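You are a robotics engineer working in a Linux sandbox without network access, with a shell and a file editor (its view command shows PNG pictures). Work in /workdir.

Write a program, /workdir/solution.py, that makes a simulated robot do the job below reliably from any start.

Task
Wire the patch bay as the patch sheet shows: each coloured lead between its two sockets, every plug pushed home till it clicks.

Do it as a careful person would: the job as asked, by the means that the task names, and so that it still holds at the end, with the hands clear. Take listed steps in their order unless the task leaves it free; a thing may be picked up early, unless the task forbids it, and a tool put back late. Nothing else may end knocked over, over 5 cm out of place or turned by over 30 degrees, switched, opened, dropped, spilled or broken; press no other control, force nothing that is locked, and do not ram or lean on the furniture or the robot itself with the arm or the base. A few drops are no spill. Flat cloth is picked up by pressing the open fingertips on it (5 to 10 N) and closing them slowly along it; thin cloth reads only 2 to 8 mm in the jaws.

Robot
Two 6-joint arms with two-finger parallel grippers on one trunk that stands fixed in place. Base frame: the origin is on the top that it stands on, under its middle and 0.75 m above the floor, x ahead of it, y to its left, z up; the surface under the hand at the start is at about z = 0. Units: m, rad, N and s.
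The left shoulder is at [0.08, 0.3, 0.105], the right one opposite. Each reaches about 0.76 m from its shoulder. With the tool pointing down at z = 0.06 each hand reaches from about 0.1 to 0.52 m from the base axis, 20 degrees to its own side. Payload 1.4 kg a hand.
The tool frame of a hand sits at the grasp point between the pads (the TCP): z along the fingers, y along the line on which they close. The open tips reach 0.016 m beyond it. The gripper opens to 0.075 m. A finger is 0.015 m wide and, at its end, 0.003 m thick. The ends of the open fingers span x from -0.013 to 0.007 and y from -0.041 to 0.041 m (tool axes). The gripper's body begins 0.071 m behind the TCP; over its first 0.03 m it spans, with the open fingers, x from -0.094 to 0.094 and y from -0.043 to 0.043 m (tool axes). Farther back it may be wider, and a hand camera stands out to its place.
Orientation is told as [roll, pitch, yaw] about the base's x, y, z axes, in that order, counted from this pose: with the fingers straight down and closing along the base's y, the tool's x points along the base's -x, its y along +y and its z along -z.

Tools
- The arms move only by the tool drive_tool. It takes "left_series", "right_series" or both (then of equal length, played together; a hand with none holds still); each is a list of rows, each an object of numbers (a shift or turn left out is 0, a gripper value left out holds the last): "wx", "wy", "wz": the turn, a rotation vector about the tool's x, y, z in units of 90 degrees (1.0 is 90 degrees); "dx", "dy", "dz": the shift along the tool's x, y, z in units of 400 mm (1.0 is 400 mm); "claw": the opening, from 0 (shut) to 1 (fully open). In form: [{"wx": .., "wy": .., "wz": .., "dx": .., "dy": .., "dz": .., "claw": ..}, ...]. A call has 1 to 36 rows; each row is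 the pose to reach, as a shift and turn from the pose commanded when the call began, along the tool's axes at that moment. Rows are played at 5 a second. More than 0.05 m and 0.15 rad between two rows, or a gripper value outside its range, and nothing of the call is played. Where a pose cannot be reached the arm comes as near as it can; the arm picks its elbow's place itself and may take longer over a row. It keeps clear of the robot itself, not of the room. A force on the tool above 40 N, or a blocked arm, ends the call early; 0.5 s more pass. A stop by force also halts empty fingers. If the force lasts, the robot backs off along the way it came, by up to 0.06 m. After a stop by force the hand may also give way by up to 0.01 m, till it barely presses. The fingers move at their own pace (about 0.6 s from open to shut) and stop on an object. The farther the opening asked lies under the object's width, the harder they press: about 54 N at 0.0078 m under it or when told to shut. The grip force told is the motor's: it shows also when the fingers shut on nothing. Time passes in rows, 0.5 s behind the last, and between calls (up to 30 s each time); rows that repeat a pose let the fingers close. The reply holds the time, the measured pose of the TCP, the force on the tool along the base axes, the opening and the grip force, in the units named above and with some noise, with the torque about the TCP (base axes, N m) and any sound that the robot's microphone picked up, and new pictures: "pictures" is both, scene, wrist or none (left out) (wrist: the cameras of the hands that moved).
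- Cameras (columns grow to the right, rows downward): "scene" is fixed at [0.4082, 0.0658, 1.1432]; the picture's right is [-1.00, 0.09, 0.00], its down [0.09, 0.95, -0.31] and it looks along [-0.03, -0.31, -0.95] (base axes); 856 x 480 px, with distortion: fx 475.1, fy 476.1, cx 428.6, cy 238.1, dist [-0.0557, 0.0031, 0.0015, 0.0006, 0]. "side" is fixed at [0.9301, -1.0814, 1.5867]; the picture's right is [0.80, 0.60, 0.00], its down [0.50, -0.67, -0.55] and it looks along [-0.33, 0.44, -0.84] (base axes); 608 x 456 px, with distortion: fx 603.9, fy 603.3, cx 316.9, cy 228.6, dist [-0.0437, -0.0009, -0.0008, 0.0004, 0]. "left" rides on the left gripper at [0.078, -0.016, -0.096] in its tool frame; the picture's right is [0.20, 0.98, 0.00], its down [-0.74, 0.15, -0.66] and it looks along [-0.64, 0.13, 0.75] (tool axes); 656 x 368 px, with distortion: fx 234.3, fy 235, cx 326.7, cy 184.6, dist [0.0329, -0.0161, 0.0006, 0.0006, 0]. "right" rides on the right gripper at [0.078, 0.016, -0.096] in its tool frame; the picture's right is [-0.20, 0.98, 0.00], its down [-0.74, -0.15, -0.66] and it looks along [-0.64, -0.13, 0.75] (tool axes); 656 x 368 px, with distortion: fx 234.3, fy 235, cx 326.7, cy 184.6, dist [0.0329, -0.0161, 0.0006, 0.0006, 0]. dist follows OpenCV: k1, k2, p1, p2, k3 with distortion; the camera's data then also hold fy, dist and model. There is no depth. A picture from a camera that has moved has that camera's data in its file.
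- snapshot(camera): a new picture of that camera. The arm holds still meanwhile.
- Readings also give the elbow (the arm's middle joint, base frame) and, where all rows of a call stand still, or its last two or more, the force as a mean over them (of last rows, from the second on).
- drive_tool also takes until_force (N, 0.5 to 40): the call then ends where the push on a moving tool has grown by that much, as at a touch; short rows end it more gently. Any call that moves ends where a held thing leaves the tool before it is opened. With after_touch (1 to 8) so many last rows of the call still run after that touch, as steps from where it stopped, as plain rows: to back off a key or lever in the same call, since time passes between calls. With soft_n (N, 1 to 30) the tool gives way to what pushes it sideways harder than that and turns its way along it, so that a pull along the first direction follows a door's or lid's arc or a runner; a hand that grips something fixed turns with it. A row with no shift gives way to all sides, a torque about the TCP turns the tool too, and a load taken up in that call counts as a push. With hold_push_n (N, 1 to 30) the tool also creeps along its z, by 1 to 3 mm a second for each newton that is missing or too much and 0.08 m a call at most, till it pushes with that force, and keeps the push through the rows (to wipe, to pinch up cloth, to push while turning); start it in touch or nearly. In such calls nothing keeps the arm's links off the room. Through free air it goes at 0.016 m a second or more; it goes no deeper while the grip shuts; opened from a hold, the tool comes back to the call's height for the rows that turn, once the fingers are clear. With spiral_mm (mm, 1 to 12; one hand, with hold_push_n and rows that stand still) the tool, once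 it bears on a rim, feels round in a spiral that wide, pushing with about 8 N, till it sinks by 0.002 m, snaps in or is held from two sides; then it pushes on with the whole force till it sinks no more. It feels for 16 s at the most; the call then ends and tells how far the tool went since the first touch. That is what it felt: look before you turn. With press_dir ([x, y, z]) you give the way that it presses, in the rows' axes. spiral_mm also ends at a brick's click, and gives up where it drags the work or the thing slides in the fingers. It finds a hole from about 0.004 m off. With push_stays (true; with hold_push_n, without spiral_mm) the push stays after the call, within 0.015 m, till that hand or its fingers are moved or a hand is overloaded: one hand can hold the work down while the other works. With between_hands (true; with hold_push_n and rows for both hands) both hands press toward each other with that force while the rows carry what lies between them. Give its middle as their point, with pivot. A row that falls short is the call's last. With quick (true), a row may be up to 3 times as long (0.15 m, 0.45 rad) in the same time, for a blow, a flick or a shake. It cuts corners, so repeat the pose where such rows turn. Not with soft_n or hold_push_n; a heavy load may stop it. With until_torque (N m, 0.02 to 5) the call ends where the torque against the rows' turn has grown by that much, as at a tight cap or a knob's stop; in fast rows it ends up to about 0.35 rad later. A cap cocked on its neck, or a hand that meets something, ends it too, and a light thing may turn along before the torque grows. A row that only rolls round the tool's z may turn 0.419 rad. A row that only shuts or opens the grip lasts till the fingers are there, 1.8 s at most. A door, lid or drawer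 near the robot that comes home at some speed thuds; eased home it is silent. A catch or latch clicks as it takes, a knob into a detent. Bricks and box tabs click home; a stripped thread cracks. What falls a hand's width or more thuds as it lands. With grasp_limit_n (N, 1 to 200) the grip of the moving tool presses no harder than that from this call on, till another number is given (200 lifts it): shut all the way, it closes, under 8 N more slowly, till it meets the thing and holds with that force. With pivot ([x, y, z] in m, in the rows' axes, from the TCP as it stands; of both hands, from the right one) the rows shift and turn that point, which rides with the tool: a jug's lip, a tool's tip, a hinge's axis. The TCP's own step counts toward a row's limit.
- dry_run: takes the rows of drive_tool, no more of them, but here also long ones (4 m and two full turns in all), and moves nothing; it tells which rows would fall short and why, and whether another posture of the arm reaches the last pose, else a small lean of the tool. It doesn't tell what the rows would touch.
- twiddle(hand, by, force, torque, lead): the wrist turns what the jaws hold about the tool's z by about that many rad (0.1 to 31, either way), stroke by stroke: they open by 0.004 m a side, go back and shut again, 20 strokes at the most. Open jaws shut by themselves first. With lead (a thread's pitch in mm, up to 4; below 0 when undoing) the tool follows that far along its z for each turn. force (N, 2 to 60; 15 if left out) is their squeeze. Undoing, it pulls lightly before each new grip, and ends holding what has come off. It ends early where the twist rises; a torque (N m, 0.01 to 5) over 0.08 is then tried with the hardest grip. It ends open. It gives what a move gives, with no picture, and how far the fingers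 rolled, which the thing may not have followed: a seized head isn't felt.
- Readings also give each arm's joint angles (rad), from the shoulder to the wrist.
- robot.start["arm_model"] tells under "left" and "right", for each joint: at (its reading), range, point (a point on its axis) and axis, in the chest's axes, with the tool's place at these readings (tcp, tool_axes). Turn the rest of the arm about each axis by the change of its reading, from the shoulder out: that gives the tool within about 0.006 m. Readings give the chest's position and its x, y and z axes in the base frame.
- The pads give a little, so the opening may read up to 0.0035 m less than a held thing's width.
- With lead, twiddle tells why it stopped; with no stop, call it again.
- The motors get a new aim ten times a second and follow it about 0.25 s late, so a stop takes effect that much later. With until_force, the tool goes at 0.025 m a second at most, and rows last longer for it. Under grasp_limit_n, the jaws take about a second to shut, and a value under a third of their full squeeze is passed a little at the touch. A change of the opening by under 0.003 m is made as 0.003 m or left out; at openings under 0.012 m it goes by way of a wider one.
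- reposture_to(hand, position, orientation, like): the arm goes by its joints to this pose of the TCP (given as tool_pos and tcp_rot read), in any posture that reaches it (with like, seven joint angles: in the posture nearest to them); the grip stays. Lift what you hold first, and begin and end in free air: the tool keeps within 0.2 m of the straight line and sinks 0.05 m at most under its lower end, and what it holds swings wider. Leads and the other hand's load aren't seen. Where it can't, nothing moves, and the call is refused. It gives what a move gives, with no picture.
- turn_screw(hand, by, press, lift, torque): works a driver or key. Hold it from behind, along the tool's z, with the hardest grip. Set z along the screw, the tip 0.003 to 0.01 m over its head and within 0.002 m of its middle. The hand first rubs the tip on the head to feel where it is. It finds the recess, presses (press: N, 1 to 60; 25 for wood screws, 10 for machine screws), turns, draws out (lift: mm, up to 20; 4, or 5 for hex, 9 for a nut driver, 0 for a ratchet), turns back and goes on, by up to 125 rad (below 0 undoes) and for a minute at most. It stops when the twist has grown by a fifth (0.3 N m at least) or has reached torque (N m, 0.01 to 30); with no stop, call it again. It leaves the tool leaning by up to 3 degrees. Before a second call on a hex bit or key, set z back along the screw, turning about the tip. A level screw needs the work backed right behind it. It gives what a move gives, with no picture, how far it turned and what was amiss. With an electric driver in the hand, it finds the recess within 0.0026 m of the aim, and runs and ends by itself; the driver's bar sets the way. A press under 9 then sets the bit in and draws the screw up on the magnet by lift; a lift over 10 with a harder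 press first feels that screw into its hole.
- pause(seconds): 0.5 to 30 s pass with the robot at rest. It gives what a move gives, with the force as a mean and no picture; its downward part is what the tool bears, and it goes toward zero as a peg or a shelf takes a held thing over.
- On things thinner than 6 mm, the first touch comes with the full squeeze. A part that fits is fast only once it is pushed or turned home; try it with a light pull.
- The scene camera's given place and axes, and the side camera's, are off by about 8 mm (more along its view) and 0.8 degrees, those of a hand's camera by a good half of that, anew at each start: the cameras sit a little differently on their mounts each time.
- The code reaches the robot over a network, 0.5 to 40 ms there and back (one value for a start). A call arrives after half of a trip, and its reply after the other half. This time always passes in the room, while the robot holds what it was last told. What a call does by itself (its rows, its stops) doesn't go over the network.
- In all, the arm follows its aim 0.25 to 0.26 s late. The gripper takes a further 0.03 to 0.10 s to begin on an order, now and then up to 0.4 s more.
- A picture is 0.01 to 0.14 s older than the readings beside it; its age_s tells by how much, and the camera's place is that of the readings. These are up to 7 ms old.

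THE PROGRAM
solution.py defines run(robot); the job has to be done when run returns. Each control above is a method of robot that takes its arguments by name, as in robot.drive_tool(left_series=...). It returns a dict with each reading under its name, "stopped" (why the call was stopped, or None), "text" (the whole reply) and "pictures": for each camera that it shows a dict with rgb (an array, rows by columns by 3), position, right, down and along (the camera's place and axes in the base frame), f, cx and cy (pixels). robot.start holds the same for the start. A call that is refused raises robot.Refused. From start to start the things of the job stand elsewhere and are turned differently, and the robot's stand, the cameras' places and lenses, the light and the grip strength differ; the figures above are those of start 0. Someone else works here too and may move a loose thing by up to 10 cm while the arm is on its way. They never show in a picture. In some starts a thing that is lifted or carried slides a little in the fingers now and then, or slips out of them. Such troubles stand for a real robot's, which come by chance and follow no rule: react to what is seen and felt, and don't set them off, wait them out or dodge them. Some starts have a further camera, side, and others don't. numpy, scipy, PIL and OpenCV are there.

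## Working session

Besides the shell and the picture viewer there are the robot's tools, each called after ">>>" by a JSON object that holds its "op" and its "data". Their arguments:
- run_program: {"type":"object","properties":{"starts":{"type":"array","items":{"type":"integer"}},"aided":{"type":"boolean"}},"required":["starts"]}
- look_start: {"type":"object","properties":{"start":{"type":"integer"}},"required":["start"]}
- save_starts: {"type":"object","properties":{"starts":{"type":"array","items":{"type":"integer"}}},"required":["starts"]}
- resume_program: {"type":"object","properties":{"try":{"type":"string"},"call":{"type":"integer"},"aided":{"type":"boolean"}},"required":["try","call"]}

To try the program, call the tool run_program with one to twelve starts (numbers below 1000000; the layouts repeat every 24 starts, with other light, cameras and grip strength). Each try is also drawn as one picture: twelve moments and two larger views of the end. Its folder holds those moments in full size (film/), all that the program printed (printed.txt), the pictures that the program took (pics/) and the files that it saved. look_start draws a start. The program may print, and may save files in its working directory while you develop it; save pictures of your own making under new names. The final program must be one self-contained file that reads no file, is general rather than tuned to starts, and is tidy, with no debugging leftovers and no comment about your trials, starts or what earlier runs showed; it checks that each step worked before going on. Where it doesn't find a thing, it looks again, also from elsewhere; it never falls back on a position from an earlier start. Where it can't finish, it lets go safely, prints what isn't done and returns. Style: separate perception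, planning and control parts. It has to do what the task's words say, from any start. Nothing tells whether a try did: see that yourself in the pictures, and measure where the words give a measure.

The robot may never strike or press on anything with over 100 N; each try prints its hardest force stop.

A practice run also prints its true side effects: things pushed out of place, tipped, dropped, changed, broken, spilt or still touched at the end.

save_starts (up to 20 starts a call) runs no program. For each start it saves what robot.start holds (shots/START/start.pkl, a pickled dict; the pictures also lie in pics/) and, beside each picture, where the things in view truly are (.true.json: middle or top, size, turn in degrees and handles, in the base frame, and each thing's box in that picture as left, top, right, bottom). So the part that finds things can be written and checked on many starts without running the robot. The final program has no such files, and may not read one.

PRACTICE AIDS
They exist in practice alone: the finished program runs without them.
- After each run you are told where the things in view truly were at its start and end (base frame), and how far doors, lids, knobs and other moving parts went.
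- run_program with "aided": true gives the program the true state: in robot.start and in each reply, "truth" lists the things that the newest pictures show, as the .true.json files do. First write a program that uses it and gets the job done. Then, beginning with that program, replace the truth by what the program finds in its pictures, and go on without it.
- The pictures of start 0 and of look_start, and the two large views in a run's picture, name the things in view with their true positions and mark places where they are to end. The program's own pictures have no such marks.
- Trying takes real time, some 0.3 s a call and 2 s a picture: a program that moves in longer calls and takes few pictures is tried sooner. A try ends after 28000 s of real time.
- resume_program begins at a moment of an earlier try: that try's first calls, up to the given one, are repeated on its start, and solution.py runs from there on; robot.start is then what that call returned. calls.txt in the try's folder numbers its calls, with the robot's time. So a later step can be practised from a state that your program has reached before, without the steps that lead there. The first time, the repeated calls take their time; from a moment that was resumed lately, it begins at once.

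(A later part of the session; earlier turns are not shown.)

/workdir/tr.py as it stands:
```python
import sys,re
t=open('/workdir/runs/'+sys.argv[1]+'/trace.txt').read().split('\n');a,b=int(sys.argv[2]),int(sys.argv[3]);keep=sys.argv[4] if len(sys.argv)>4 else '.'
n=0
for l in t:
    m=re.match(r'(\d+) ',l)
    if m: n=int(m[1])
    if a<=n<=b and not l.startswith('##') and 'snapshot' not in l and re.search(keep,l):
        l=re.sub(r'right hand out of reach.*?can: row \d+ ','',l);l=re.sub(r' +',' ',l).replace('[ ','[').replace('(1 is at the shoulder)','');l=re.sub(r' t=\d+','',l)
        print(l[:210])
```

>>> {"op": "run_program", "data": {"starts": [2401,2407,2419,2405,2415,2422,2408,2414,2421,2410,2412,2413], "aided": true}}

```text
start 2401: the program ran to its end; ended at 691 s after 451 calls; force stops 0; side effects: none; picture: runs/043_start2401/film.png
truly, at the start (base frame, m): purple patch lead middle [0.362, -0.632, 0.004]; purple jack plug middle [0.261, -0.62, 0.007], turned 69.0 degrees; purple jack plug middle [0.278, -0.575, 0.007], turned 70.0 degrees; yellow patch lead middle [0.37, -0.487, 0.004]; yellow jack plug middle [0.271, -0.512, 0.007], turned 91.0 degrees; yellow jack plug middle [0.271, -0.464, 0.007], turned 91.0 degrees; white patch lead middle [0.248, -0.136, 0.005]; white jack plug middle [0.145, -0.153, 0.007], turned 74.0 degrees; white jack plug middle [0.158, -0.107, 0.007], turned 74.0 degrees; blue patch lead middle [0.333, -0.076, 0.004]; blue jack plug middle [0.239, -0.035, 0.007], turned 52.0 degrees; blue jack plug middle [0.269, 0.003, 0.007], turned 52.0 degrees; orange patch lead middle [0.306, 0.097, 0.004]; orange jack plug middle [0.204, 0.092, 0.007], turned 79.0 degrees; orange jack plug middle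 [0.213, 0.139, 0.007], turned 79.0 degrees; valve holder middle [0.2, 0.48, 0.012], turned 90.0 degrees
truly, at the end (base frame, m): purple patch lead middle [0.308, -0.211, 0.148]; purple jack plug middle [0.271, -0.226, 0.054], turned 48.0 degrees; purple jack plug middle [0.309, -0.182, 0.054], turned 42.0 degrees; yellow patch lead middle [0.297, -0.382, 0.152]; yellow jack plug middle [0.271, -0.397, 0.054], turned 35.0 degrees; yellow jack plug middle [0.309, -0.355, 0.054], turned 22.0 degrees; white patch lead middle [0.311, -0.213, 0.146]; white jack plug middle [0.271, -0.183, 0.054], turned 14.0 degrees; white jack plug middle [0.309, -0.226, 0.054], turned 31.0 degrees; blue patch lead middle [0.297, -0.36, 0.147]; blue jack plug middle [0.271, -0.312, 0.054], turned 53.0 degrees; blue jack plug middle [0.309, -0.397, 0.054], turned 11.0 degrees; orange patch lead middle [0.296, -0.266, 0.152]; orange jack plug middle [0.271, -0.269, 0.054], turned 59.0 degrees; orange jack plug middle [0.309, -0.268, 0.054], turned 49.0 degrees; valve holder middle [0.2, 0.48, 0.012], turned 90.0 degrees
bbl 116 ; bye 195 ; bor 271 ; bwh 366 ; bpu 501 ; ppu 519 ; swh 560 ; sor 598 ; sbl 628 ; sye 666 ; pbl 683 ; left []
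cpu 37

start 2407: the program ran to its end; ended at 1345 s after 766 calls; force stops 0; side effects: none; picture: runs/043_start2407/film.png
truly, at the start (base frame, m): purple patch lead middle [0.394, -0.646, 0.004]; purple jack plug middle [0.294, -0.627, 0.007], turned 66.0 degrees; purple jack plug middle [0.314, -0.583, 0.007], turned 66.0 degrees; yellow patch lead middle [0.297, -0.539, 0.004]; yellow jack plug middle [0.198, -0.512, 0.007], turned 60.0 degrees; yellow jack plug middle [0.222, -0.471, 0.007], turned 60.0 degrees; white patch lead middle [0.231, -0.197, 0.049]; white jack plug middle [0.171, -0.209, 0.007], turned 83.0 degrees; white jack plug middle [0.177, -0.162, 0.007], turned 83.0 degrees; blue patch lead middle [0.311, 0.051, 0.004]; blue jack plug middle [0.231, -0.013, 0.007], turned 115.0 degrees; blue jack plug middle [0.211, 0.031, 0.007], turned 115.0 degrees; orange patch lead middle [0.381, 0.134, 0.004]; orange jack plug middle [0.28, 0.146, 0.007], turned 70.0 degrees; orange jack plug middle [0.297, 0.191, 0.007], turned 70.0 degrees; valve holder middle [0.2, 0.48, 0.012], turned 90.0 degrees
truly, at the end (base frame, m): purple patch lead middle [0.293, -0.205, 0.152]; purple jack plug middle [0.271, -0.225, 0.054], turned 45.0 degrees; purple jack plug middle [0.309, -0.183, 0.054], turned 38.0 degrees; yellow patch lead middle [0.302, -0.358, 0.157]; yellow jack plug middle [0.27, -0.355, 0.066], turned 44.0 degrees; yellow jack plug middle [0.309, -0.354, 0.054], turned 33.0 degrees; white patch lead middle [0.272, -0.134, 0.021]; white jack plug middle [0.211, -0.158, 0.007], turned 112.0 degrees; white jack plug middle [0.226, -0.142, 0.017], turned -91.0 degrees; blue patch lead middle [0.309, -0.406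, 0.153]; blue jack plug middle [0.271, -0.398, 0.068], turned 48.0 degrees; blue jack plug middle [0.309, -0.397, 0.054], turned 34.0 degrees; orange patch lead middle [0.434, -0.115, 0.003]; orange jack plug middle [0.359, -0.112, 0.007], turned 72.0 degrees; orange jack plug middle [0.368, -0.198, 0.007], turned 151.0 degrees; thumb nut middle [0.248, 0.604, 0.134], turned 90.0 degrees
bbl 99 ; bye 182 ; bor 280 ; 279 Setback: the white lead could not be picked up ; bwh 479 ; 369 pinch heard: pop ; 398 Setback: the white lead lies out of reach ; bwh 716 ; 607 Setback: the white lead could not be picked up ; bwh 1121 ; bpu 1211 ; ppu 1229 ; 694 Setback: the orange plug could not be taken out of its socket ; sor 1251 ; 709 Setback: the orange plug could not be taken out of its socket ; sor 1271 ; 724 Setback: the orange plug could not be taken out of its socket ; sor 1291 ; 758 Setback: a orange plug would not go home ; por 1338 ; left ['yellow', 'orange', 'blue', 'white']
cpu 74

start 2419: the program ran to its end; ended at 154 s after 93 calls; force stops 1, the hardest at 46 N; side effects: none; picture: runs/043_start2419/film.png
truly, at the start (base frame, m): purple patch lead middle [0.33, -0.591, 0.004]; purple jack plug middle [0.233, -0.615, 0.007], turned 93.0 degrees; purple jack plug middle [0.23, -0.567, 0.007], turned 93.0 degrees; yellow patch lead middle [0.413, -0.507, 0.004]; yellow jack plug middle [0.323, -0.554, 0.007], turned 104.0 degrees; yellow jack plug middle [0.311, -0.507, 0.007], turned 104.0 degrees; white patch lead middle [0.266, -0.058, 0.006]; white jack plug middle [0.198, -0.138, 0.007], turned 128.0 degrees; white jack plug middle [0.174, -0.099, 0.007], turned 128.0 degrees; blue patch lead middle [0.241, -0.01, 0.006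]; blue jack plug middle [0.142, -0.014, 0.007], turned 79.0 degrees; blue jack plug middle [0.143, 0.021, 0.007], turned 84.0 degrees; orange patch lead middle [0.434, 0.179, 0.004]; orange jack plug middle [0.335, 0.153, 0.007], turned 91.0 degrees; orange jack plug middle [0.334, 0.201, 0.007], turned 91.0 degrees; burnt valve middle [0.2, 0.48, 0.044], turned 90.0 degrees
truly, at the end (base frame, m): purple patch lead middle [0.33, -0.591, 0.004]; purple jack plug middle [0.233, -0.615, 0.007], turned 93.0 degrees; purple jack plug middle [0.23, -0.567, 0.007], turned 93.0 degrees; yellow patch lead middle [0.413, -0.507, 0.004]; yellow jack plug middle [0.323, -0.554, 0.007], turned 104.0 degrees; yellow jack plug middle [0.311, -0.507, 0.007], turned 104.0 degrees; white patch lead middle [0.241, 0.056, 0.004]; white jack plug middle [0.263, -0.043, 0.007], turned -180.0 degrees; white jack plug middle [0.233, -0.043, 0.007], turned -171.0 degrees; blue patch lead middle [0.324, -0.416, 0.105]; blue jack plug middle [0.272, -0.398, 0.067], turned 31.0 degrees; blue jack plug middle [0.288, -0.327, 0.053], turned 24.0 degrees; orange patch lead middle [0.434, 0.179, 0.004]; orange jack plug middle [0.335, 0.153, 0.007], turned 91.0 degrees; orange jack plug middle [0.334, 0.201, 0.007], turned 91.0 degrees; thumb nut middle [0.248, 0.604, 0.134], turned 90.0 degrees
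43 take_upright stopped in row 7 : the force on the tool passed its limit at 46 N (the ; 50 Setback: the blue plug would not come out ; bbl 96 ; 63 Setback: the free blue plug could not be taken ; rbl 116 ; 70 Setback: the free blue plug could not be taken ; rbl 126 ; 84 Setback: the free blue plug could not be taken ; rbl 147 ; left ['yellow', 'orange', 'purple', 'blue', 'white']
cpu 19

start 2405: the program ran to its end; ended at 690 s after 447 calls; force stops 0; side effects: pb sheet is still touched; picture: runs/043_start2405/film.png
truly, at the start (base frame, m): purple patch lead middle [0.329, -0.576, 0.004]; purple jack plug middle [0.242, -0.63, 0.007], turned 108.0 degrees; purple jack plug middle [0.227, -0.585, 0.007], turned 108.0 degrees; yellow patch lead middle [0.282, -0.45, 0.005]; yellow jack plug middle [0.191, -0.489, 0.007], turned 105.0 degrees; yellow jack plug middle [0.179, -0.443, 0.007], turned 105.0 degrees; white patch lead middle [0.268, -0.108, 0.004]; white jack plug middle [0.166, -0.084, 0.007], turned 57.0 degrees; white jack plug middle [0.193, -0.044, 0.007], turned 57.0 degrees; blue patch lead middle [0.346, 0.04, 0.004]; blue jack plug middle [0.245, 0.027, 0.007], turned 84.0 degrees; blue jack plug middle [0.25, 0.075, 0.007], turned 84.0 degrees; orange patch lead middle [0.45, 0.084, 0.003]; orange jack plug middle [0.35, 0.098, 0.007], turned 69.0 degrees; orange jack plug middle [0.367, 0.143, 0.007], turned 69.0 degrees; burnt valve middle [0.2, 0.48, 0.044], turned 90.0 degrees
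truly, at the end (base frame, m): purple patch lead middle [0.301, -0.211, 0.151]; purple jack plug middle [0.271, -0.226, 0.054], turned 44.0 degrees; purple jack plug middle [0.309, -0.183, 0.054], turned 47.0 degrees; yellow patch lead middle [0.292, -0.394, 0.149]; yellow jack plug middle [0.271, -0.397, 0.054], turned 40.0 degrees; yellow jack plug middle [0.309, -0.355, 0.054], turned 26.0 degrees; white patch lead middle [0.305, -0.205, 0.149]; white jack plug middle [0.271, -0.183, 0.054], turned 28.0 degrees; white jack plug middle [0.309, -0.225, 0.054], turned 39.0 degrees; blue patch lead middle [0.29, -0.366, 0.145]; blue jack plug middle [0.271, -0.312, 0.054], turned 55.0 degrees; blue jack plug middle [0.309, -0.397, 0.054], turned 18.0 degrees; orange patch lead middle [0.296, -0.302, 0.132]; orange jack plug middle [0.271, -0.268, 0.054], turned 65.0 degrees; orange jack plug middle [0.309, -0.268, 0.054], turned 43.0 degrees; burnt valve middle [0.2, 0.48, 0.044], turned 90.0 degrees
bbl 134 ; bye 211 ; bor 294 ; por 311 ; bwh 397 ; pwh 418 ; bpu 497 ; ppu 516 ; swh 558 ; sor 597 ; sbl 628 ; sye 665 ; pbl 684 ; left []
cpu 37

start 2415: the program ran to its end; ended at 679 s after 447 calls; force stops 0; side effects: none; picture: runs/043_start2415/film.png
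truly, at the start (base frame, m): purple patch lead middle [0.344, -0.578, 0.004]; purple jack plug middle [0.253, -0.623, 0.007], turned 103.0 degrees; purple jack plug middle [0.242, -0.577, 0.007], turned 103.0 degrees; yellow patch lead middle [0.402, -0.459, 0.004]; yellow jack plug middle [0.321, -0.52, 0.007], turned 114.0 degrees; yellow jack plug middle [0.302, -0.476, 0.007], turned 114.0 degrees; white patch lead middle [0.256, -0.131, 0.005]; white jack plug middle [0.152, -0.132, 0.007], turned 67.0 degrees; white jack plug middle [0.171, -0.088, 0.007], turned 67.0 degrees; blue patch lead middle [0.403, 0.038, 0.004]; blue jack plug middle [0.312, -0.007, 0.007], turned 102.0 degrees; blue jack plug middle [0.301, 0.04, 0.007], turned 102.0 degrees; orange patch lead middle [0.279, 0.079, 0.004]; orange jack plug middle [0.176, 0.084, 0.007], turned 70.0 degrees; orange jack plug middle [0.193, 0.129, 0.007], turned 70.0 degrees; burnt valve middle [0.2, 0.48, 0.044], turned 90.0 degrees
truly, at the end (base frame, m): purple patch lead middle [0.31, -0.21, 0.147]; purple jack plug middle [0.271, -0.226, 0.054], turned 44.0 degrees; purple jack plug middle [0.309, -0.182, 0.054], turned 39.0 degrees; yellow patch lead middle [0.298, -0.383, 0.151]; yellow jack plug middle [0.271, -0.398, 0.054], turned 34.0 degrees; yellow jack plug middle [0.309, -0.355, 0.054], turned 18.0 degrees; white patch lead middle [0.311, -0.212, 0.145]; white jack plug middle [0.271, -0.183, 0.054], turned 55.0 degrees; white jack plug middle [0.309, -0.225, 0.054], turned 50.0 degrees; blue patch lead middle [0.299, -0.354, 0.146]; blue jack plug middle [0.271, -0.311, 0.054], turned 51.0 degrees; blue jack plug middle [0.309, -0.397, 0.054], turned 20.0 degrees; orange patch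 lead middle [0.304, -0.262, 0.15]; orange jack plug middle [0.271, -0.269, 0.054], turned 61.0 degrees; orange jack plug middle [0.309, -0.269, 0.054], turned 36.0 degrees; burnt valve middle [0.2, 0.48, 0.044], turned 90.0 degrees
bbl 102 ; bye 183 ; bor 263 ; bwh 393 ; pwh 412 ; bpu 490 ; ppu 510 ; swh 547 ; sor 588 ; sbl 617 ; sye 654 ; pbl 673 ; left []
cpu 32

start 2422: the program ran to its end; ended at 344 s after 236 calls; force stops 0; side effects: none; picture: runs/043_start2422/film.png
truly, at the start (base frame, m): purple patch lead middle [0.398, -0.573, 0.004]; purple jack plug middle [0.312, -0.628, 0.007], turned 109.0 degrees; purple jack plug middle [0.296, -0.583, 0.007], turned 109.0 degrees; yellow patch lead middle [0.451, -0.466, 0.003]; yellow jack plug middle [0.369, -0.526, 0.007], turned 113.0 degrees; yellow jack plug middle [0.351, -0.482, 0.007], turned 113.0 degrees; white patch lead middle [0.266, -0.122, 0.004]; white jack plug middle [0.176, -0.172, 0.007], turned 101.0 degrees; white jack plug middle [0.166, -0.125, 0.007], turned 101.0 degrees; blue patch lead middle [0.258, 0.056, 0.004]; blue jack plug middle [0.181, 0.003, 0.007], turned 123.0 degrees; blue jack plug middle [0.155, 0.044, 0.007], turned 123.0 degrees; orange patch lead middle [0.387, 0.116, 0.004]; orange jack plug middle [0.289, 0.088, 0.007], turned 93.0 degrees; orange jack plug middle [0.287, 0.136, 0.007], turned 93.0 degrees; burnt valve middle [0.2, 0.48, 0.044], turned 90.0 degrees
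truly, at the end (base frame, m): purple patch lead middle [0.398, -0.573, 0.004]; purple jack plug middle [0.312, -0.628, 0.007], turned 109.0 degrees; purple jack plug middle [0.296, -0.583, 0.007], turned 109.0 degrees; yellow patch lead middle [0.451, -0.466, 0.003]; yellow jack plug middle [0.369, -0.526, 0.007], turned 113.0 degrees; yellow jack plug middle [0.351, -0.482, 0.007], turned 113.0 degrees; white patch lead middle [0.266, -0.122, 0.004]; white jack plug middle [0.176, -0.172, 0.007], turned 101.0 degrees; white jack plug middle [0.166, -0.125, 0.007], turned 101.0 degrees; blue patch lead middle [0.284, -0.414, 0.148]; blue jack plug middle [0.27, -0.398, 0.067], turned 23.0 degrees; blue jack plug middle [0.3, -0.422, 0.056], turned 125.0 degrees; orange patch lead middle [0.387, 0.116, 0.004]; orange jack plug middle [0.289, 0.088, 0.007], turned 93.0 degrees; orange jack plug middle [0.287, 0.136, 0.007], turned 93.0 degrees; burnt valve middle [0.2, 0.48, 0.044], turned 90.0 degrees
58 align stopped in row 6 : the arm was blocked (hand on something outside); th ; bbl 150 ; 125 Setback: a blue plug would not go home ; pbl 195 ; 157 Setback: a blue plug would not go home ; pbl 239 ; 190 Setback: a blue plug would not go home ; pbl 283 ; 228 Setback: a blue plug would not go home ; pbl 337 ; left ['yellow', 'orange', 'purple', 'blue', 'white']
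cpu 21

start 2408: the program ran to its end; ended at 641 s after 411 calls; force stops 0; side effects: none; picture: runs/043_start2408/film.png
truly, at the start (base frame, m): purple patch lead middle [0.423, -0.526, 0.004]; purple jack plug middle [0.334, -0.576, 0.007], turned 106.0 degrees; purple jack plug middle [0.321, -0.53, 0.007], turned 106.0 degrees; yellow patch lead middle [0.382, -0.435, 0.004]; yellow jack plug middle [0.286, -0.469, 0.007], turned 96.0 degrees; yellow jack plug middle [0.281, -0.421, 0.007], turned 96.0 degrees; white patch lead middle [0.275, -0.068, 0.004]; white jack plug middle [0.175, -0.087, 0.007], turned 88.0 degrees; white jack plug middle [0.177, -0.04, 0.007], turned 88.0 degrees; blue patch lead middle [0.367, 0.101, 0.004]; blue jack plug middle [0.281, 0.046, 0.007], turned 108.0 degrees; blue jack plug middle [0.266, 0.092, 0.007], turned 108.0 degrees; orange patch lead middle [0.381, 0.198, 0.004]; orange jack plug middle [0.287, 0.159, 0.007], turned 99.0 degrees; orange jack plug middle [0.279, 0.207, 0.007], turned 99.0 degrees; patch sheet middle [0.102, -0.546, 0.107], turned 89.0 degrees
truly, at the end (base frame, m): purple patch lead middle [0.295, -0.163, 0.151]; purple jack plug middle [0.271, -0.176, 0.054], turned 63.0 degrees; purple jack plug middle [0.309, -0.132, 0.054], turned 51.0 degrees; yellow patch lead middle [0.297, -0.334, 0.151]; yellow jack plug middle [0.271, -0.347, 0.054], turned 24.0 degrees; yellow jack plug middle [0.309, -0.305, 0.054], turned 11.0 degrees; white patch lead middle [0.281, -0.183, 0.109]; white jack plug middle [0.271, -0.132, 0.054], turned 18.0 degrees; white jack plug middle [0.309, -0.175, 0.054], turned 41.0 degrees; blue patch lead middle [0.298, -0.311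, 0.145]; blue jack plug middle [0.271, -0.262, 0.054], turned 45.0 degrees; blue jack plug middle [0.309, -0.347, 0.054], turned 18.0 degrees; orange patch lead middle [0.296, -0.217, 0.152]; orange jack plug middle [0.271, -0.219, 0.054], turned 54.0 degrees; orange jack plug middle [0.309, -0.218, 0.054], turned 46.0 degrees; burnt valve middle [0.2, 0.53, 0.044], turned 90.0 degrees
bbl 109 ; bye 184 ; bor 274 ; bwh 338 ; pwh 361 ; bpu 444 ; ppu 464 ; swh 507 ; sor 550 ; sbl 580 ; sye 617 ; pbl 634 ; left []
cpu 29

start 2414: the program ran to its end; ended at 706 s after 462 calls; force stops 0; side effects: none; picture: runs/043_start2414/film.png
truly, at the start (base frame, m): purple patch lead middle [0.381, -0.605, 0.004]; purple jack plug middle [0.281, -0.621, 0.007], turned 86.0 degrees; purple jack plug middle [0.284, -0.573, 0.007], turned 86.0 degrees; yellow patch lead middle [0.344, -0.487, 0.004]; yellow jack plug middle [0.247, -0.517, 0.007], turned 94.0 degrees; yellow jack plug middle [0.244, -0.469, 0.007], turned 94.0 degrees; white patch lead middle [0.252, -0.039, 0.004]; white jack plug middle [0.177, -0.108, 0.007], turned 118.0 degrees; white jack plug middle [0.153, -0.066, 0.007], turned 120.0 degrees; blue patch lead middle [0.473, 0.001, 0.0]; blue jack plug middle [0.372, 0.015, 0.007], turned 68.0 degrees; blue jack plug middle [0.39, 0.06, 0.007], turned 69.0 degrees; orange patch lead middle [0.365, 0.013, 0.004]; orange jack plug middle [0.269, -0.026, 0.007], turned 99.0 degrees; orange jack plug middle [0.264, 0.026, 0.007], turned 97.0 degrees; patch sheet middle [0.027, -0.557, 0.107], turned 118.0 degrees
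truly, at the end (base frame, m): purple patch lead middle [0.299, -0.21, 0.151]; purple jack plug middle [0.271, -0.226, 0.054], turned 45.0 degrees; purple jack plug middle [0.309, -0.183, 0.054], turned 52.0 degrees; yellow patch lead middle [0.297, -0.369, 0.142]; yellow jack plug middle [0.271, -0.398, 0.054], turned 35.0 degrees; yellow jack plug middle [0.309, -0.355, 0.054], turned 20.0 degrees; white patch lead middle [0.3, -0.204, 0.15]; white jack plug middle [0.271, -0.183, 0.054], turned 19.0 degrees; white jack plug middle [0.309, -0.225, 0.054], turned 36.0 degrees; blue patch lead middle [0.29, -0.362, 0.147]; blue jack plug middle [0.271, -0.311, 0.054], turned 36.0 degrees; blue jack plug middle [0.309, -0.397, 0.054], turned 1.0 degrees; orange patch lead middle [0.299, -0.303, 0.13]; orange jack plug middle [0.271, -0.268, 0.054], turned 75.0 degrees; orange jack plug middle [0.309, -0.268, 0.054], turned 57.0 degrees; thumb nut middle [0.248, 0.604, 0.134], turned 90.0 degrees
bbl 118 ; bye 199 ; bor 282 ; por 305 ; bwh 386 ; bpu 512 ; ppu 533 ; swh 575 ; sor 615 ; sbl 644 ; sye 680 ; pbl 700 ; left []
cpu 35

start 2421: the program ran to its end; ended at 610 s after 403 calls; force stops 0; side effects: pb sheet is still touched; picture: runs/043_start2421/film.png
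truly, at the start (base frame, m): purple patch lead middle [0.387, -0.593, 0.004]; purple jack plug middle [0.29, -0.624, 0.007], turned 94.0 degrees; purple jack plug middle [0.287, -0.576, 0.007], turned 95.0 degrees; yellow patch lead middle [0.317, -0.522, 0.004]; yellow jack plug middle [0.216, -0.508, 0.007], turned 69.0 degrees; yellow jack plug middle [0.233, -0.463, 0.007], turned 69.0 degrees; white patch lead middle [0.276, -0.091, 0.004]; white jack plug middle [0.174, -0.099, 0.007], turned 81.0 degrees; white jack plug middle [0.181, -0.052, 0.007], turned 81.0 degrees; blue patch lead middle [0.39, 0.046, 0.004]; blue jack plug middle [0.29, 0.024, 0.007], turned 89.0 degrees; blue jack plug middle [0.291, 0.072, 0.007], turned 89.0 degrees; orange patch lead middle [0.339, 0.129, 0.004]; orange jack plug middle [0.24, 0.153, 0.007], turned 63.0 degrees; orange jack plug middle [0.262, 0.196, 0.007], turned 63.0 degrees; burnt valve middle [0.2, 0.48, 0.044], turned 90.0 degrees
truly, at the end (base frame, m): purple patch lead middle [0.298, -0.207, 0.151]; purple jack plug middle [0.271, -0.226, 0.054], turned 41.0 degrees; purple jack plug middle [0.309, -0.183, 0.054], turned 39.0 degrees; yellow patch lead middle [0.298, -0.383, 0.151]; yellow jack plug middle [0.271, -0.397, 0.054], turned 34.0 degrees; yellow jack plug middle [0.309, -0.355, 0.054], turned 19.0 degrees; white patch lead middle [0.297, -0.207, 0.151]; white jack plug middle [0.271, -0.183, 0.054], turned 20.0 degrees; white jack plug middle [0.309, -0.225, 0.054], turned 35.0 degrees; blue patch lead middle [0.301, -0.355, 0.146]; blue jack plug middle [0.271, -0.312, 0.054], turned 49.0 degrees; blue jack plug middle [0.309, -0.397, 0.054], turned 20.0 degrees; orange patch lead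 middle [0.297, -0.267, 0.152]; orange jack plug middle [0.271, -0.269, 0.054], turned 62.0 degrees; orange jack plug middle [0.309, -0.268, 0.054], turned 37.0 degrees; burnt valve middle [0.2, 0.48, 0.044], turned 90.0 degrees
bbl 100 ; bye 170 ; bor 266 ; bwh 344 ; bpu 428 ; ppu 447 ; swh 488 ; sor 525 ; sbl 550 ; sye 584 ; pbl 604 ; left []
cpu 29

start 2410: the program ran to its end; ended at 657 s after 440 calls; force stops 0; side effects: none; picture: runs/043_start2410/film.png
truly, at the start (base frame, m): purple patch lead middle [0.383, -0.62, 0.004]; purple jack plug middle [0.281, -0.622, 0.007], turned 77.0 degrees; purple jack plug middle [0.291, -0.575, 0.007], turned 78.0 degrees; yellow patch lead middle [0.384, -0.521, 0.004]; yellow jack plug middle [0.283, -0.522, 0.007], turned 77.0 degrees; yellow jack plug middle [0.293, -0.476, 0.007], turned 77.0 degrees; white patch lead middle [0.287, -0.116, 0.004]; white jack plug middle [0.186, -0.129, 0.007], turned 85.0 degrees; white jack plug middle [0.191, -0.082, 0.007], turned 84.0 degrees; blue patch lead middle [0.328, 0.054, 0.004]; blue jack plug middle [0.232, 0.022, 0.007], turned 95.0 degrees; blue jack plug middle [0.228, 0.07, 0.007], turned 95.0 degrees; orange patch lead middle [0.383, 0.215, 0.004]; orange jack plug middle [0.311, 0.144, 0.007], turned 121.0 degrees; orange jack plug middle [0.286, 0.185, 0.007], turned 121.0 degrees; burnt valve middle [0.2, 0.48, 0.044], turned 90.0 degrees
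truly, at the end (base frame, m): purple patch lead middle [0.299, -0.209, 0.151]; purple jack plug middle [0.271, -0.226, 0.054], turned 44.0 degrees; purple jack plug middle [0.309, -0.183, 0.054], turned 47.0 degrees; yellow patch lead middle [0.298, -0.382, 0.151]; yellow jack plug middle [0.271, -0.398, 0.054], turned 32.0 degrees; yellow jack plug middle [0.309, -0.355, 0.054], turned 35.0 degrees; white patch lead middle [0.272, -0.231, 0.109]; white jack plug middle [0.271, -0.183, 0.054], turned 32.0 degrees; white jack plug middle [0.309, -0.226, 0.054], turned 41.0 degrees; blue patch lead middle [0.304, -0.348, 0.144]; blue jack plug middle [0.271, -0.312, 0.054], turned 37.0 degrees; blue jack plug middle [0.309, -0.397, 0.054], turned 35.0 degrees; orange patch lead middle [0.296, -0.266, 0.152]; orange jack plug middle [0.271, -0.269, 0.054], turned 59.0 degrees; orange jack plug middle [0.309, -0.268, 0.054], turned 46.0 degrees; burnt valve middle [0.2, 0.48, 0.044], turned 90.0 degrees
bbl 93 ; bye 180 ; bor 278 ; bwh 350 ; pwh 369 ; bpu 467 ; ppu 486 ; swh 525 ; sor 563 ; sbl 588 ; sye 632 ; pbl 650 ; left []
cpu 32

start 2412: the program ran to its end; ended at 652 s after 431 calls; force stops 0; side effects: none; picture: runs/043_start2412/film.png
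truly, at the start (base frame, m): purple patch lead middle [0.389, -0.561, 0.004]; purple jack plug middle [0.31, -0.624, 0.007], turned 115.0 degrees; purple jack plug middle [0.289, -0.581, 0.007], turned 115.0 degrees; yellow patch lead middle [0.324, -0.503, 0.004]; yellow jack plug middle [0.222, -0.513, 0.007], turned 82.0 degrees; yellow jack plug middle [0.229, -0.465, 0.007], turned 82.0 degrees; white patch lead middle [0.278, -0.114, 0.005]; white jack plug middle [0.179, -0.09, 0.007], turned 64.0 degrees; white jack plug middle [0.2, -0.047, 0.007], turned 63.0 degrees; blue patch lead middle [0.387, 0.049, 0.004]; blue jack plug middle [0.291, 0.015, 0.007], turned 95.0 degrees; blue jack plug middle [0.286, 0.062, 0.007], turned 96.0 degrees; orange patch lead middle [0.322, 0.191, 0.004]; orange jack plug middle [0.248, 0.12, 0.007], turned 121.0 degrees; orange jack plug middle [0.224, 0.161, 0.007], turned 121.0 degrees; burnt valve middle [0.2, 0.48, 0.044], turned 90.0 degrees
truly, at the end (base frame, m): purple patch lead middle [0.298, -0.208, 0.152]; purple jack plug middle [0.271, -0.226, 0.054], turned 44.0 degrees; purple jack plug middle [0.309, -0.183, 0.054], turned 24.0 degrees; yellow patch lead middle [0.298, -0.37, 0.143]; yellow jack plug middle [0.271, -0.398, 0.054], turned 37.0 degrees; yellow jack plug middle [0.309, -0.355, 0.054], turned 31.0 degrees; white patch lead middle [0.299, -0.203, 0.151]; white jack plug middle [0.271, -0.183, 0.054], turned 20.0 degrees; white jack plug middle [0.309, -0.225, 0.054], turned 45.0 degrees; blue patch lead middle [0.293, -0.361, 0.144]; blue jack plug middle [0.271, -0.311, 0.054], turned 31.0 degrees; blue jack plug middle [0.309, -0.397, 0.054], turned 22.0 degrees; orange patch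 lead middle [0.297, -0.267, 0.152]; orange jack plug middle [0.271, -0.269, 0.054], turned 58.0 degrees; orange jack plug middle [0.309, -0.268, 0.054], turned 44.0 degrees; burnt valve middle [0.2, 0.48, 0.044], turned 90.0 degrees
bbl 108 ; bye 184 ; bor 273 ; bwh 368 ; bpu 455 ; ppu 474 ; swh 516 ; sor 563 ; sbl 589 ; sye 628 ; pbl 646 ; left []
cpu 31

start 2413: the program ran to its end; ended at 675 s after 442 calls; force stops 0; side effects: none; picture: runs/043_start2413/film.png
truly, at the start (base frame, m): purple patch lead middle [0.441, -0.583, 0.003]; purple jack plug middle [0.349, -0.626, 0.007], turned 102.0 degrees; purple jack plug middle [0.339, -0.58, 0.007], turned 102.0 degrees; yellow patch lead middle [0.441, -0.509, 0.004]; yellow jack plug middle [0.342, -0.532, 0.007], turned 90.0 degrees; yellow jack plug middle [0.342, -0.484, 0.007], turned 90.0 degrees; white patch lead middle [0.336, -0.089, 0.004]; white jack plug middle [0.234, -0.087, 0.007], turned 75.0 degrees; white jack plug middle [0.246, -0.041, 0.007], turned 75.0 degrees; blue patch lead middle [0.458, -0.006, 0.002]; blue jack plug middle [0.357, -0.009, 0.007], turned 78.0 degrees; blue jack plug middle [0.367, 0.038, 0.007], turned 78.0 degrees; orange patch lead middle [0.419, 0.208, 0.004]; orange jack plug middle [0.345, 0.138, 0.007], turned 120.0 degrees; orange jack plug middle [0.321, 0.18, 0.007], turned 120.0 degrees; patch sheet middle [0.08, -0.577, 0.107], turned 99.0 degrees
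truly, at the end (base frame, m): purple patch lead middle [0.299, -0.209, 0.151]; purple jack plug middle [0.271, -0.226, 0.054], turned 49.0 degrees; purple jack plug middle [0.309, -0.183, 0.054], turned 57.0 degrees; yellow patch lead middle [0.296, -0.382, 0.152]; yellow jack plug middle [0.271, -0.398, 0.054], turned 31.0 degrees; yellow jack plug middle [0.309, -0.355, 0.054], turned 21.0 degrees; white patch lead middle [0.3, -0.203, 0.15]; white jack plug middle [0.271, -0.183, 0.054], turned 22.0 degrees; white jack plug middle [0.309, -0.225, 0.054], turned 38.0 degrees; blue patch lead middle [0.301, -0.353, 0.147]; blue jack plug middle [0.271, -0.312, 0.054], turned 49.0 degrees; blue jack plug middle [0.309, -0.397, 0.054], turned 18.0 degrees; orange patch lead middle [0.296, -0.264, 0.152]; orange jack plug middle [0.271, -0.269, 0.054], turned 67.0 degrees; orange jack plug middle [0.309, -0.268, 0.054], turned 53.0 degrees; burnt valve middle [0.2, 0.48, 0.044], turned 90.0 degrees
bbl 146 ; bye 232 ; bor 329 ; bwh 403 ; bpu 486 ; ppu 504 ; swh 544 ; sor 583 ; sbl 614 ; sye 651 ; pbl 669 ; left []
cpu 31
```

```bash
cd /workdir; cat > tt.sh <<'EOF'
python3 tr.py $1 $2 $3 "${4:-.}" | sed 's/err \[[^]]*\] tip \[[^]]*\] [0-9]*deg;*//g; s/standing_plugs/sp/; s/lying_plugs/lp/; s/  */ /g' | cut -c1-${5:-150}
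EOF
sh tt.sh 043_start2419 20 52 | grep -v "align\|push_in\|held th" | head -44
```

```text
20 stand_up.swivel p=[234 16 17] -10/-34/-0 e=[-2 1 8] w=17.8 
21 stand_up.swivel p=[233 16 17] -10/-34/0 e=[-1 2 7] w=17.8 
 lp blue [216 18 7]/90 0.79 [208 29 7]/90 0.62 T:[216 19 18]/95 [208 28 7]/90
22 stand_up.swivel p=[231 16 16] -10/-35/1 e=[0 2 11] w=17.8 
23 stand_up.swivel p=[231 16 16] -10/-35/1 e=[0 2 11] w=12.8 
 < swivel P([8.9 -0.0 21.1] [0.82 0. 0.57] 0.00)
24 take.stand_up p=[257 46 82] -20/54/-0 e=[-1 -1 -2] w=12.8 
 < stand_up P([12.7 0.4 19.2] [0.86 0.01 0.51] 0.94)
25 bring.take p=[254 49 388] 40/58/-0 e=[0 -1 -3] w=12.8 
 hanging 1 T:[251 51 369]/4 [262 88 237]/14 [109 25 117]
 < take (P([12.7 0.4 19.2] [0.86 0.01 0.51] 0.94), 1)
26 set_in.land p=[277 -387 390] -43/59/-1 e=[-2 -0 -2] w=12.7 
27 set_in.land p=[278 -385 136] -44/59/-0 e=[-2 1 -0] w=12.7 
28 set_in.land p=[272 -399 114] -44/59/-0 e=[-1 0 0] w=12.7 
 sp blue [345 -404 79]/24 1.16 [331 -395 80]/29 1.01 T:[271 -398 97]/3 [342 -403 80]/26
 < find_standing P([345.1 -404.4 79.3] [-0.24 0.33 -0.91] 1.16)
29 set_in.land p=[268 -402 198] -44/60/-0 e=[-1 0 -4] w=12.7 
30 set_in.land p=[268 -401 136] -44/60/0 e=[-1 1 -1] w=12.7 
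31 set_in.land p=[271 -397 114] -44/61/-0 e=[-1 1 0] w=12.7 
 sp blue [344 -402 81]/17 1.17 [330 -393 81]/27 1.00 T:[270 -397 98]/2 [341 -400 81]/22
 < find_standing P([343.9 -401.8 80.6] [-0.17 0.24 -0.96] 1.17)
 < land (P([12.6 0.8 20.0] [0.88 -0. 0.47] 1.03), P([343.9 -401.8 80.6] [-0.17 0.24 -0.96] 1.17))
38 set_in.seat p=[271 -397 82] -44/62/0 e=[0 0 1] w=12.7 
39 set_in.seat p=[271 -398 82] -44/62/0 e=[0 0 1] w=24.7 
 seated_plug blue [271 -396 64]/1 0.99 T:[272 -398 67]/1 [326 -300 54]/80
 < seat P([271.3 -396.2 63.8] [-0. -0.01 -1. ] 0.99)
40 set_in.back_off p=[251 -378 89] -44/56/-0 e=[0 -0 -1] w=24.7 
41 take_free.take_upright p=[293 -394 87] -41/34/-8 e=[-32 -8 -10] w=41.2 
 sp blue [326 -369 77]/34 0.42 [343 -381 78]/32 0.32 T:[272 -397 67]/3 [327 -300 53]/82
 sp blue [326 -320 60]/70 0.76 T:[272 -397 67]/3 [327 -300 53]/82
 < find_standing None
 < take_upright None
42 take_free.take_upright p=[306 -386 94] -43/22/-4 e=[-12 -7 -5] w=58.5 
 sp blue [367 -420 73]/44 0.56 [382 -424 72]/46 0.54 T:[272 -396 67]/3 [327 -300 53]/82
 sp blue [335 -320 54]/80 0.80 [395 -438 63]/64 0.67 T:[272 -396 67]/3 [327 -300 53]/82
 < find_standing P([335.1 -320.5 54.3] [0.48 -0.86 -0.17] 0.80)
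43 take_free.take_upright p=[300 -385 107] -33/56/-30 e=[0 0 0] w=58.3 stopped in row 7 (right hand): the force on the tool passed its limit at 46 N (
 sp blue [377 -394 79]/29 0.51 [361 -385 80]/27 0.40 T:[272 -397 67]/2 [288 -272 53]/82
 sp blue [271 -391 75]/36 0.73 [277 -410 67]/59 0.65 T:[272 -397 67]/2 [288 -272 53]/82
 < find_standing None
 < take_upright None
44 unplug.take_upright p=[261 -370 81] -50/50/8 e=[10 7 -3] w=31.4 
 seated_plug blue [272 -396 67]/1 1.07 T:[272 -397 67]/1 [293 -313 54]/80
45 unplug.take_upright p=[277 -391 68] -48/48/5 e=[3 7 -8] w=31.4 
```

```bash
cd /workdir && sh tt.sh 043_start2422 38 64 | head -50
```

```text
38 seat.push_in p=[272 -398 78] -44/57/-1 e=[19 -8 30] w=12.6 
 < push_in 0.0172
39 set_in.seat p=[273 -398 80] -44/57/-0 e=[1 0 2] w=12.6 
40 set_in.seat p=[273 -398 80] -44/57/-1 e=[1 -0 1] w=24.7 
 seated_plug blue [270 -396 66]/1 1.04 T:[271 -397 66]/1 [317 -397 83]/14
 < seat P([270.0 -396.4 65.5] [-0.01 -0.01 -1. ] 1.04)
41 set_in.back_off p=[251 -380 85] -43/57/-1 e=[-1 -1 -1] w=24.7 
42 take_free.take_upright p=[281 -379 96] -41/48/-4 e=[-14 -0 -7] w=40.8 
 sp blue [315 -396 83]/12 0.92 T:[272 -398 66]/2 [319 -397 82]/16
 sp blue [315 -396 83]/12 0.92 [343 -427 71]/50 0.82 T:[272 -398 66]/2 [319 -397 82]/16
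 < find_standing P([315.2 -395.7 83.1] [-0.17 -0.12 -0.98] 0.92)
43 take_free.take_upright p=[301 -402 82] -40/47/-7 e=[-20 -5 -12] w=40.8 
44 take_free.take_upright p=[309 -403 85] -38/45/-11 e=[-32 -13 -21] w=41.1 
45 take_free.take_upright p=[295 -416 88] -36/45/-18 e=[-46 -25 -19] w=4.1 
46 take_free.take_upright p=[312 -402 89] -38/45/-11 e=[-29 -11 -17] w=41.5 
47 take_upright.back_off p=[303 -390 101] -40/48/-10 e=[-19 -21 -12] w=41.5 
 < take_upright None
48 take_free.take_upright p=[288 -376 104] -44/36/-1 e=[1 -4 2] w=58.5 
 sp blue [314 -383 75]/42 1.04 T:[271 -397 67]/2 [322 -388 74]/28
 < find_standing P([314.0 -383.0 74.7] [-0.67 0.03 -0.74] 1.04)
49 take_free.take_upright p=[284 -371 93] -31/9/-15 e=[-7 -9 3] w=58.7 
 sp blue [321 -389 74]/28 0.99 T:[272 -397 67]/3 [322 -388 74]/28
 sp blue [321 -388 75]/28 1.00 [322 -392 68]/54 0.93 T:[272 -397 67]/3 [322 -388 74]/28
 < find_standing P([320.6 -387.7 74.5] [-0.39 -0.26 -0.88] 1.00)
50 take_free.take_upright p=[307 -397 81] -24/39/-28 e=[-26 -10 -5] w=58.8 
51 take_free.take_upright p=[311 -396 77] -22/35/-33 e=[-46 -19 -12] w=59.2 
52 take_free.take_upright p=[299 -410 87] -19/33/-39 e=[-59 -32 -4] w=12.2 
 < take_upright P([-7.4 0.0 9.5] [0.72 -0. 0.69] 0.00)
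53 take_free.draw_out p=[289 -415 90] -18/31/-42 e=[-10 -6 1] w=12.2 
 < take_free P([-7.4 0.0 9.5] [0.72 -0. 0.69] 0.00)
 < set_in (P([-7.4 0.0 9.5] [0.72 -0. 0.69] 0.00), True)
54 bring.finish p=[289 -413 96] -57/48/-9 e=[-18 -16 0] w=12.2 
55 seat.align p=[288 -413 92] -57/48/-9 e=[-19 -16 3] w=12.2 
 held th=46 [21.2 -4.6 26.8] 0.56 tip [276.3 -413.4 25.9] lean 5.2 n 0 fix [-0.0 0.0 0.0] T:[272 -396 67]/3 [290 -428 76]/21
56 seat.align p=[287 -407 96] -56/44/-12 e=[-46 -23 -17] w=12.2 
 held th=46 [26.4 -2.5 28.8] 0.57 tip [263.9 -405.2 26.4] lean 8.8 n 2 fix [-5.8 -2.9 0.6] T:[272 -396 67]/3 [286 -422 79]/19
57 seat.align p=[288 -406 97] -57/43/-12 e=[-76 -29 -39] w=12.2 
 held th=45 [26.9 -1.5 29.1] 0.61 tip [273.3 -400.1 25.7] lean 7.3 n 0 fix [0.0 -0.0 0.0] T:[272 -396 67]/3 [286 -422 79]/18
58 seat.align p=[279 -411 97] -55/41/-15 e=[0 0 0] w=12.2 stopped in row 6 (right hand): the arm was blocked (hand on something outside); the commande
 held th=43 [27.5 -1.4 27.9] 0.59 tip [256.7 -406.3 27.1] lean 10.1 n 2 fix [-3.4 -1.4 -0.4] T:[271 -398 67]/1 [279 -423 79]/18
59 seat.align p=[286 -406 104] -58/39/-11 e=[-31 -1 -19] w=12.2 
 held th=40 [26.9 0.6 29.3] 0.52 tip [272.5 -397.7 32.6] lean 5.9 n 0 fix [-0.0 -0.0 0.0] T:[272 -397 67]/3 [284 -418 84]/14
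60 seat.align p=[293 -405 107] -60/36/-9 e=[-52 1 -33] w=12.2 
 held th=42 [31.2 1.0 31.3] 0.39 tip [279.0 -389.0 31.9] lean 6.6 n 0 fix [-0.0 0.0 0.0] T:[273 -397 67]/3 [291 -416 87]/11
61 seat.align p=[296 -405 107] -59/37/-10 e=[-70 3 -49] w=12.2 
 held th=42 [35.5 -3.5 32.3] 0.47 tip [276.2 -390.8 29.7] lean 6.5 n 0 fix [0.0 0.0 -0.0] T:[273 -397 67]/3 [293 -417 87]/12
 < align (P([35.5 -3.5 32.3] [0.67 0.04 0.75] 0.47), -0.0153)
62 seat.push_in p=[296 -404 105] -58/38/-11 e=[-68 -1 -36] w=12.2 
 < push_in 0.0172
63 finish.seat p=[287 -407 105] -57/37/-13 e=[-9 -3 -0] w=12.1 
```

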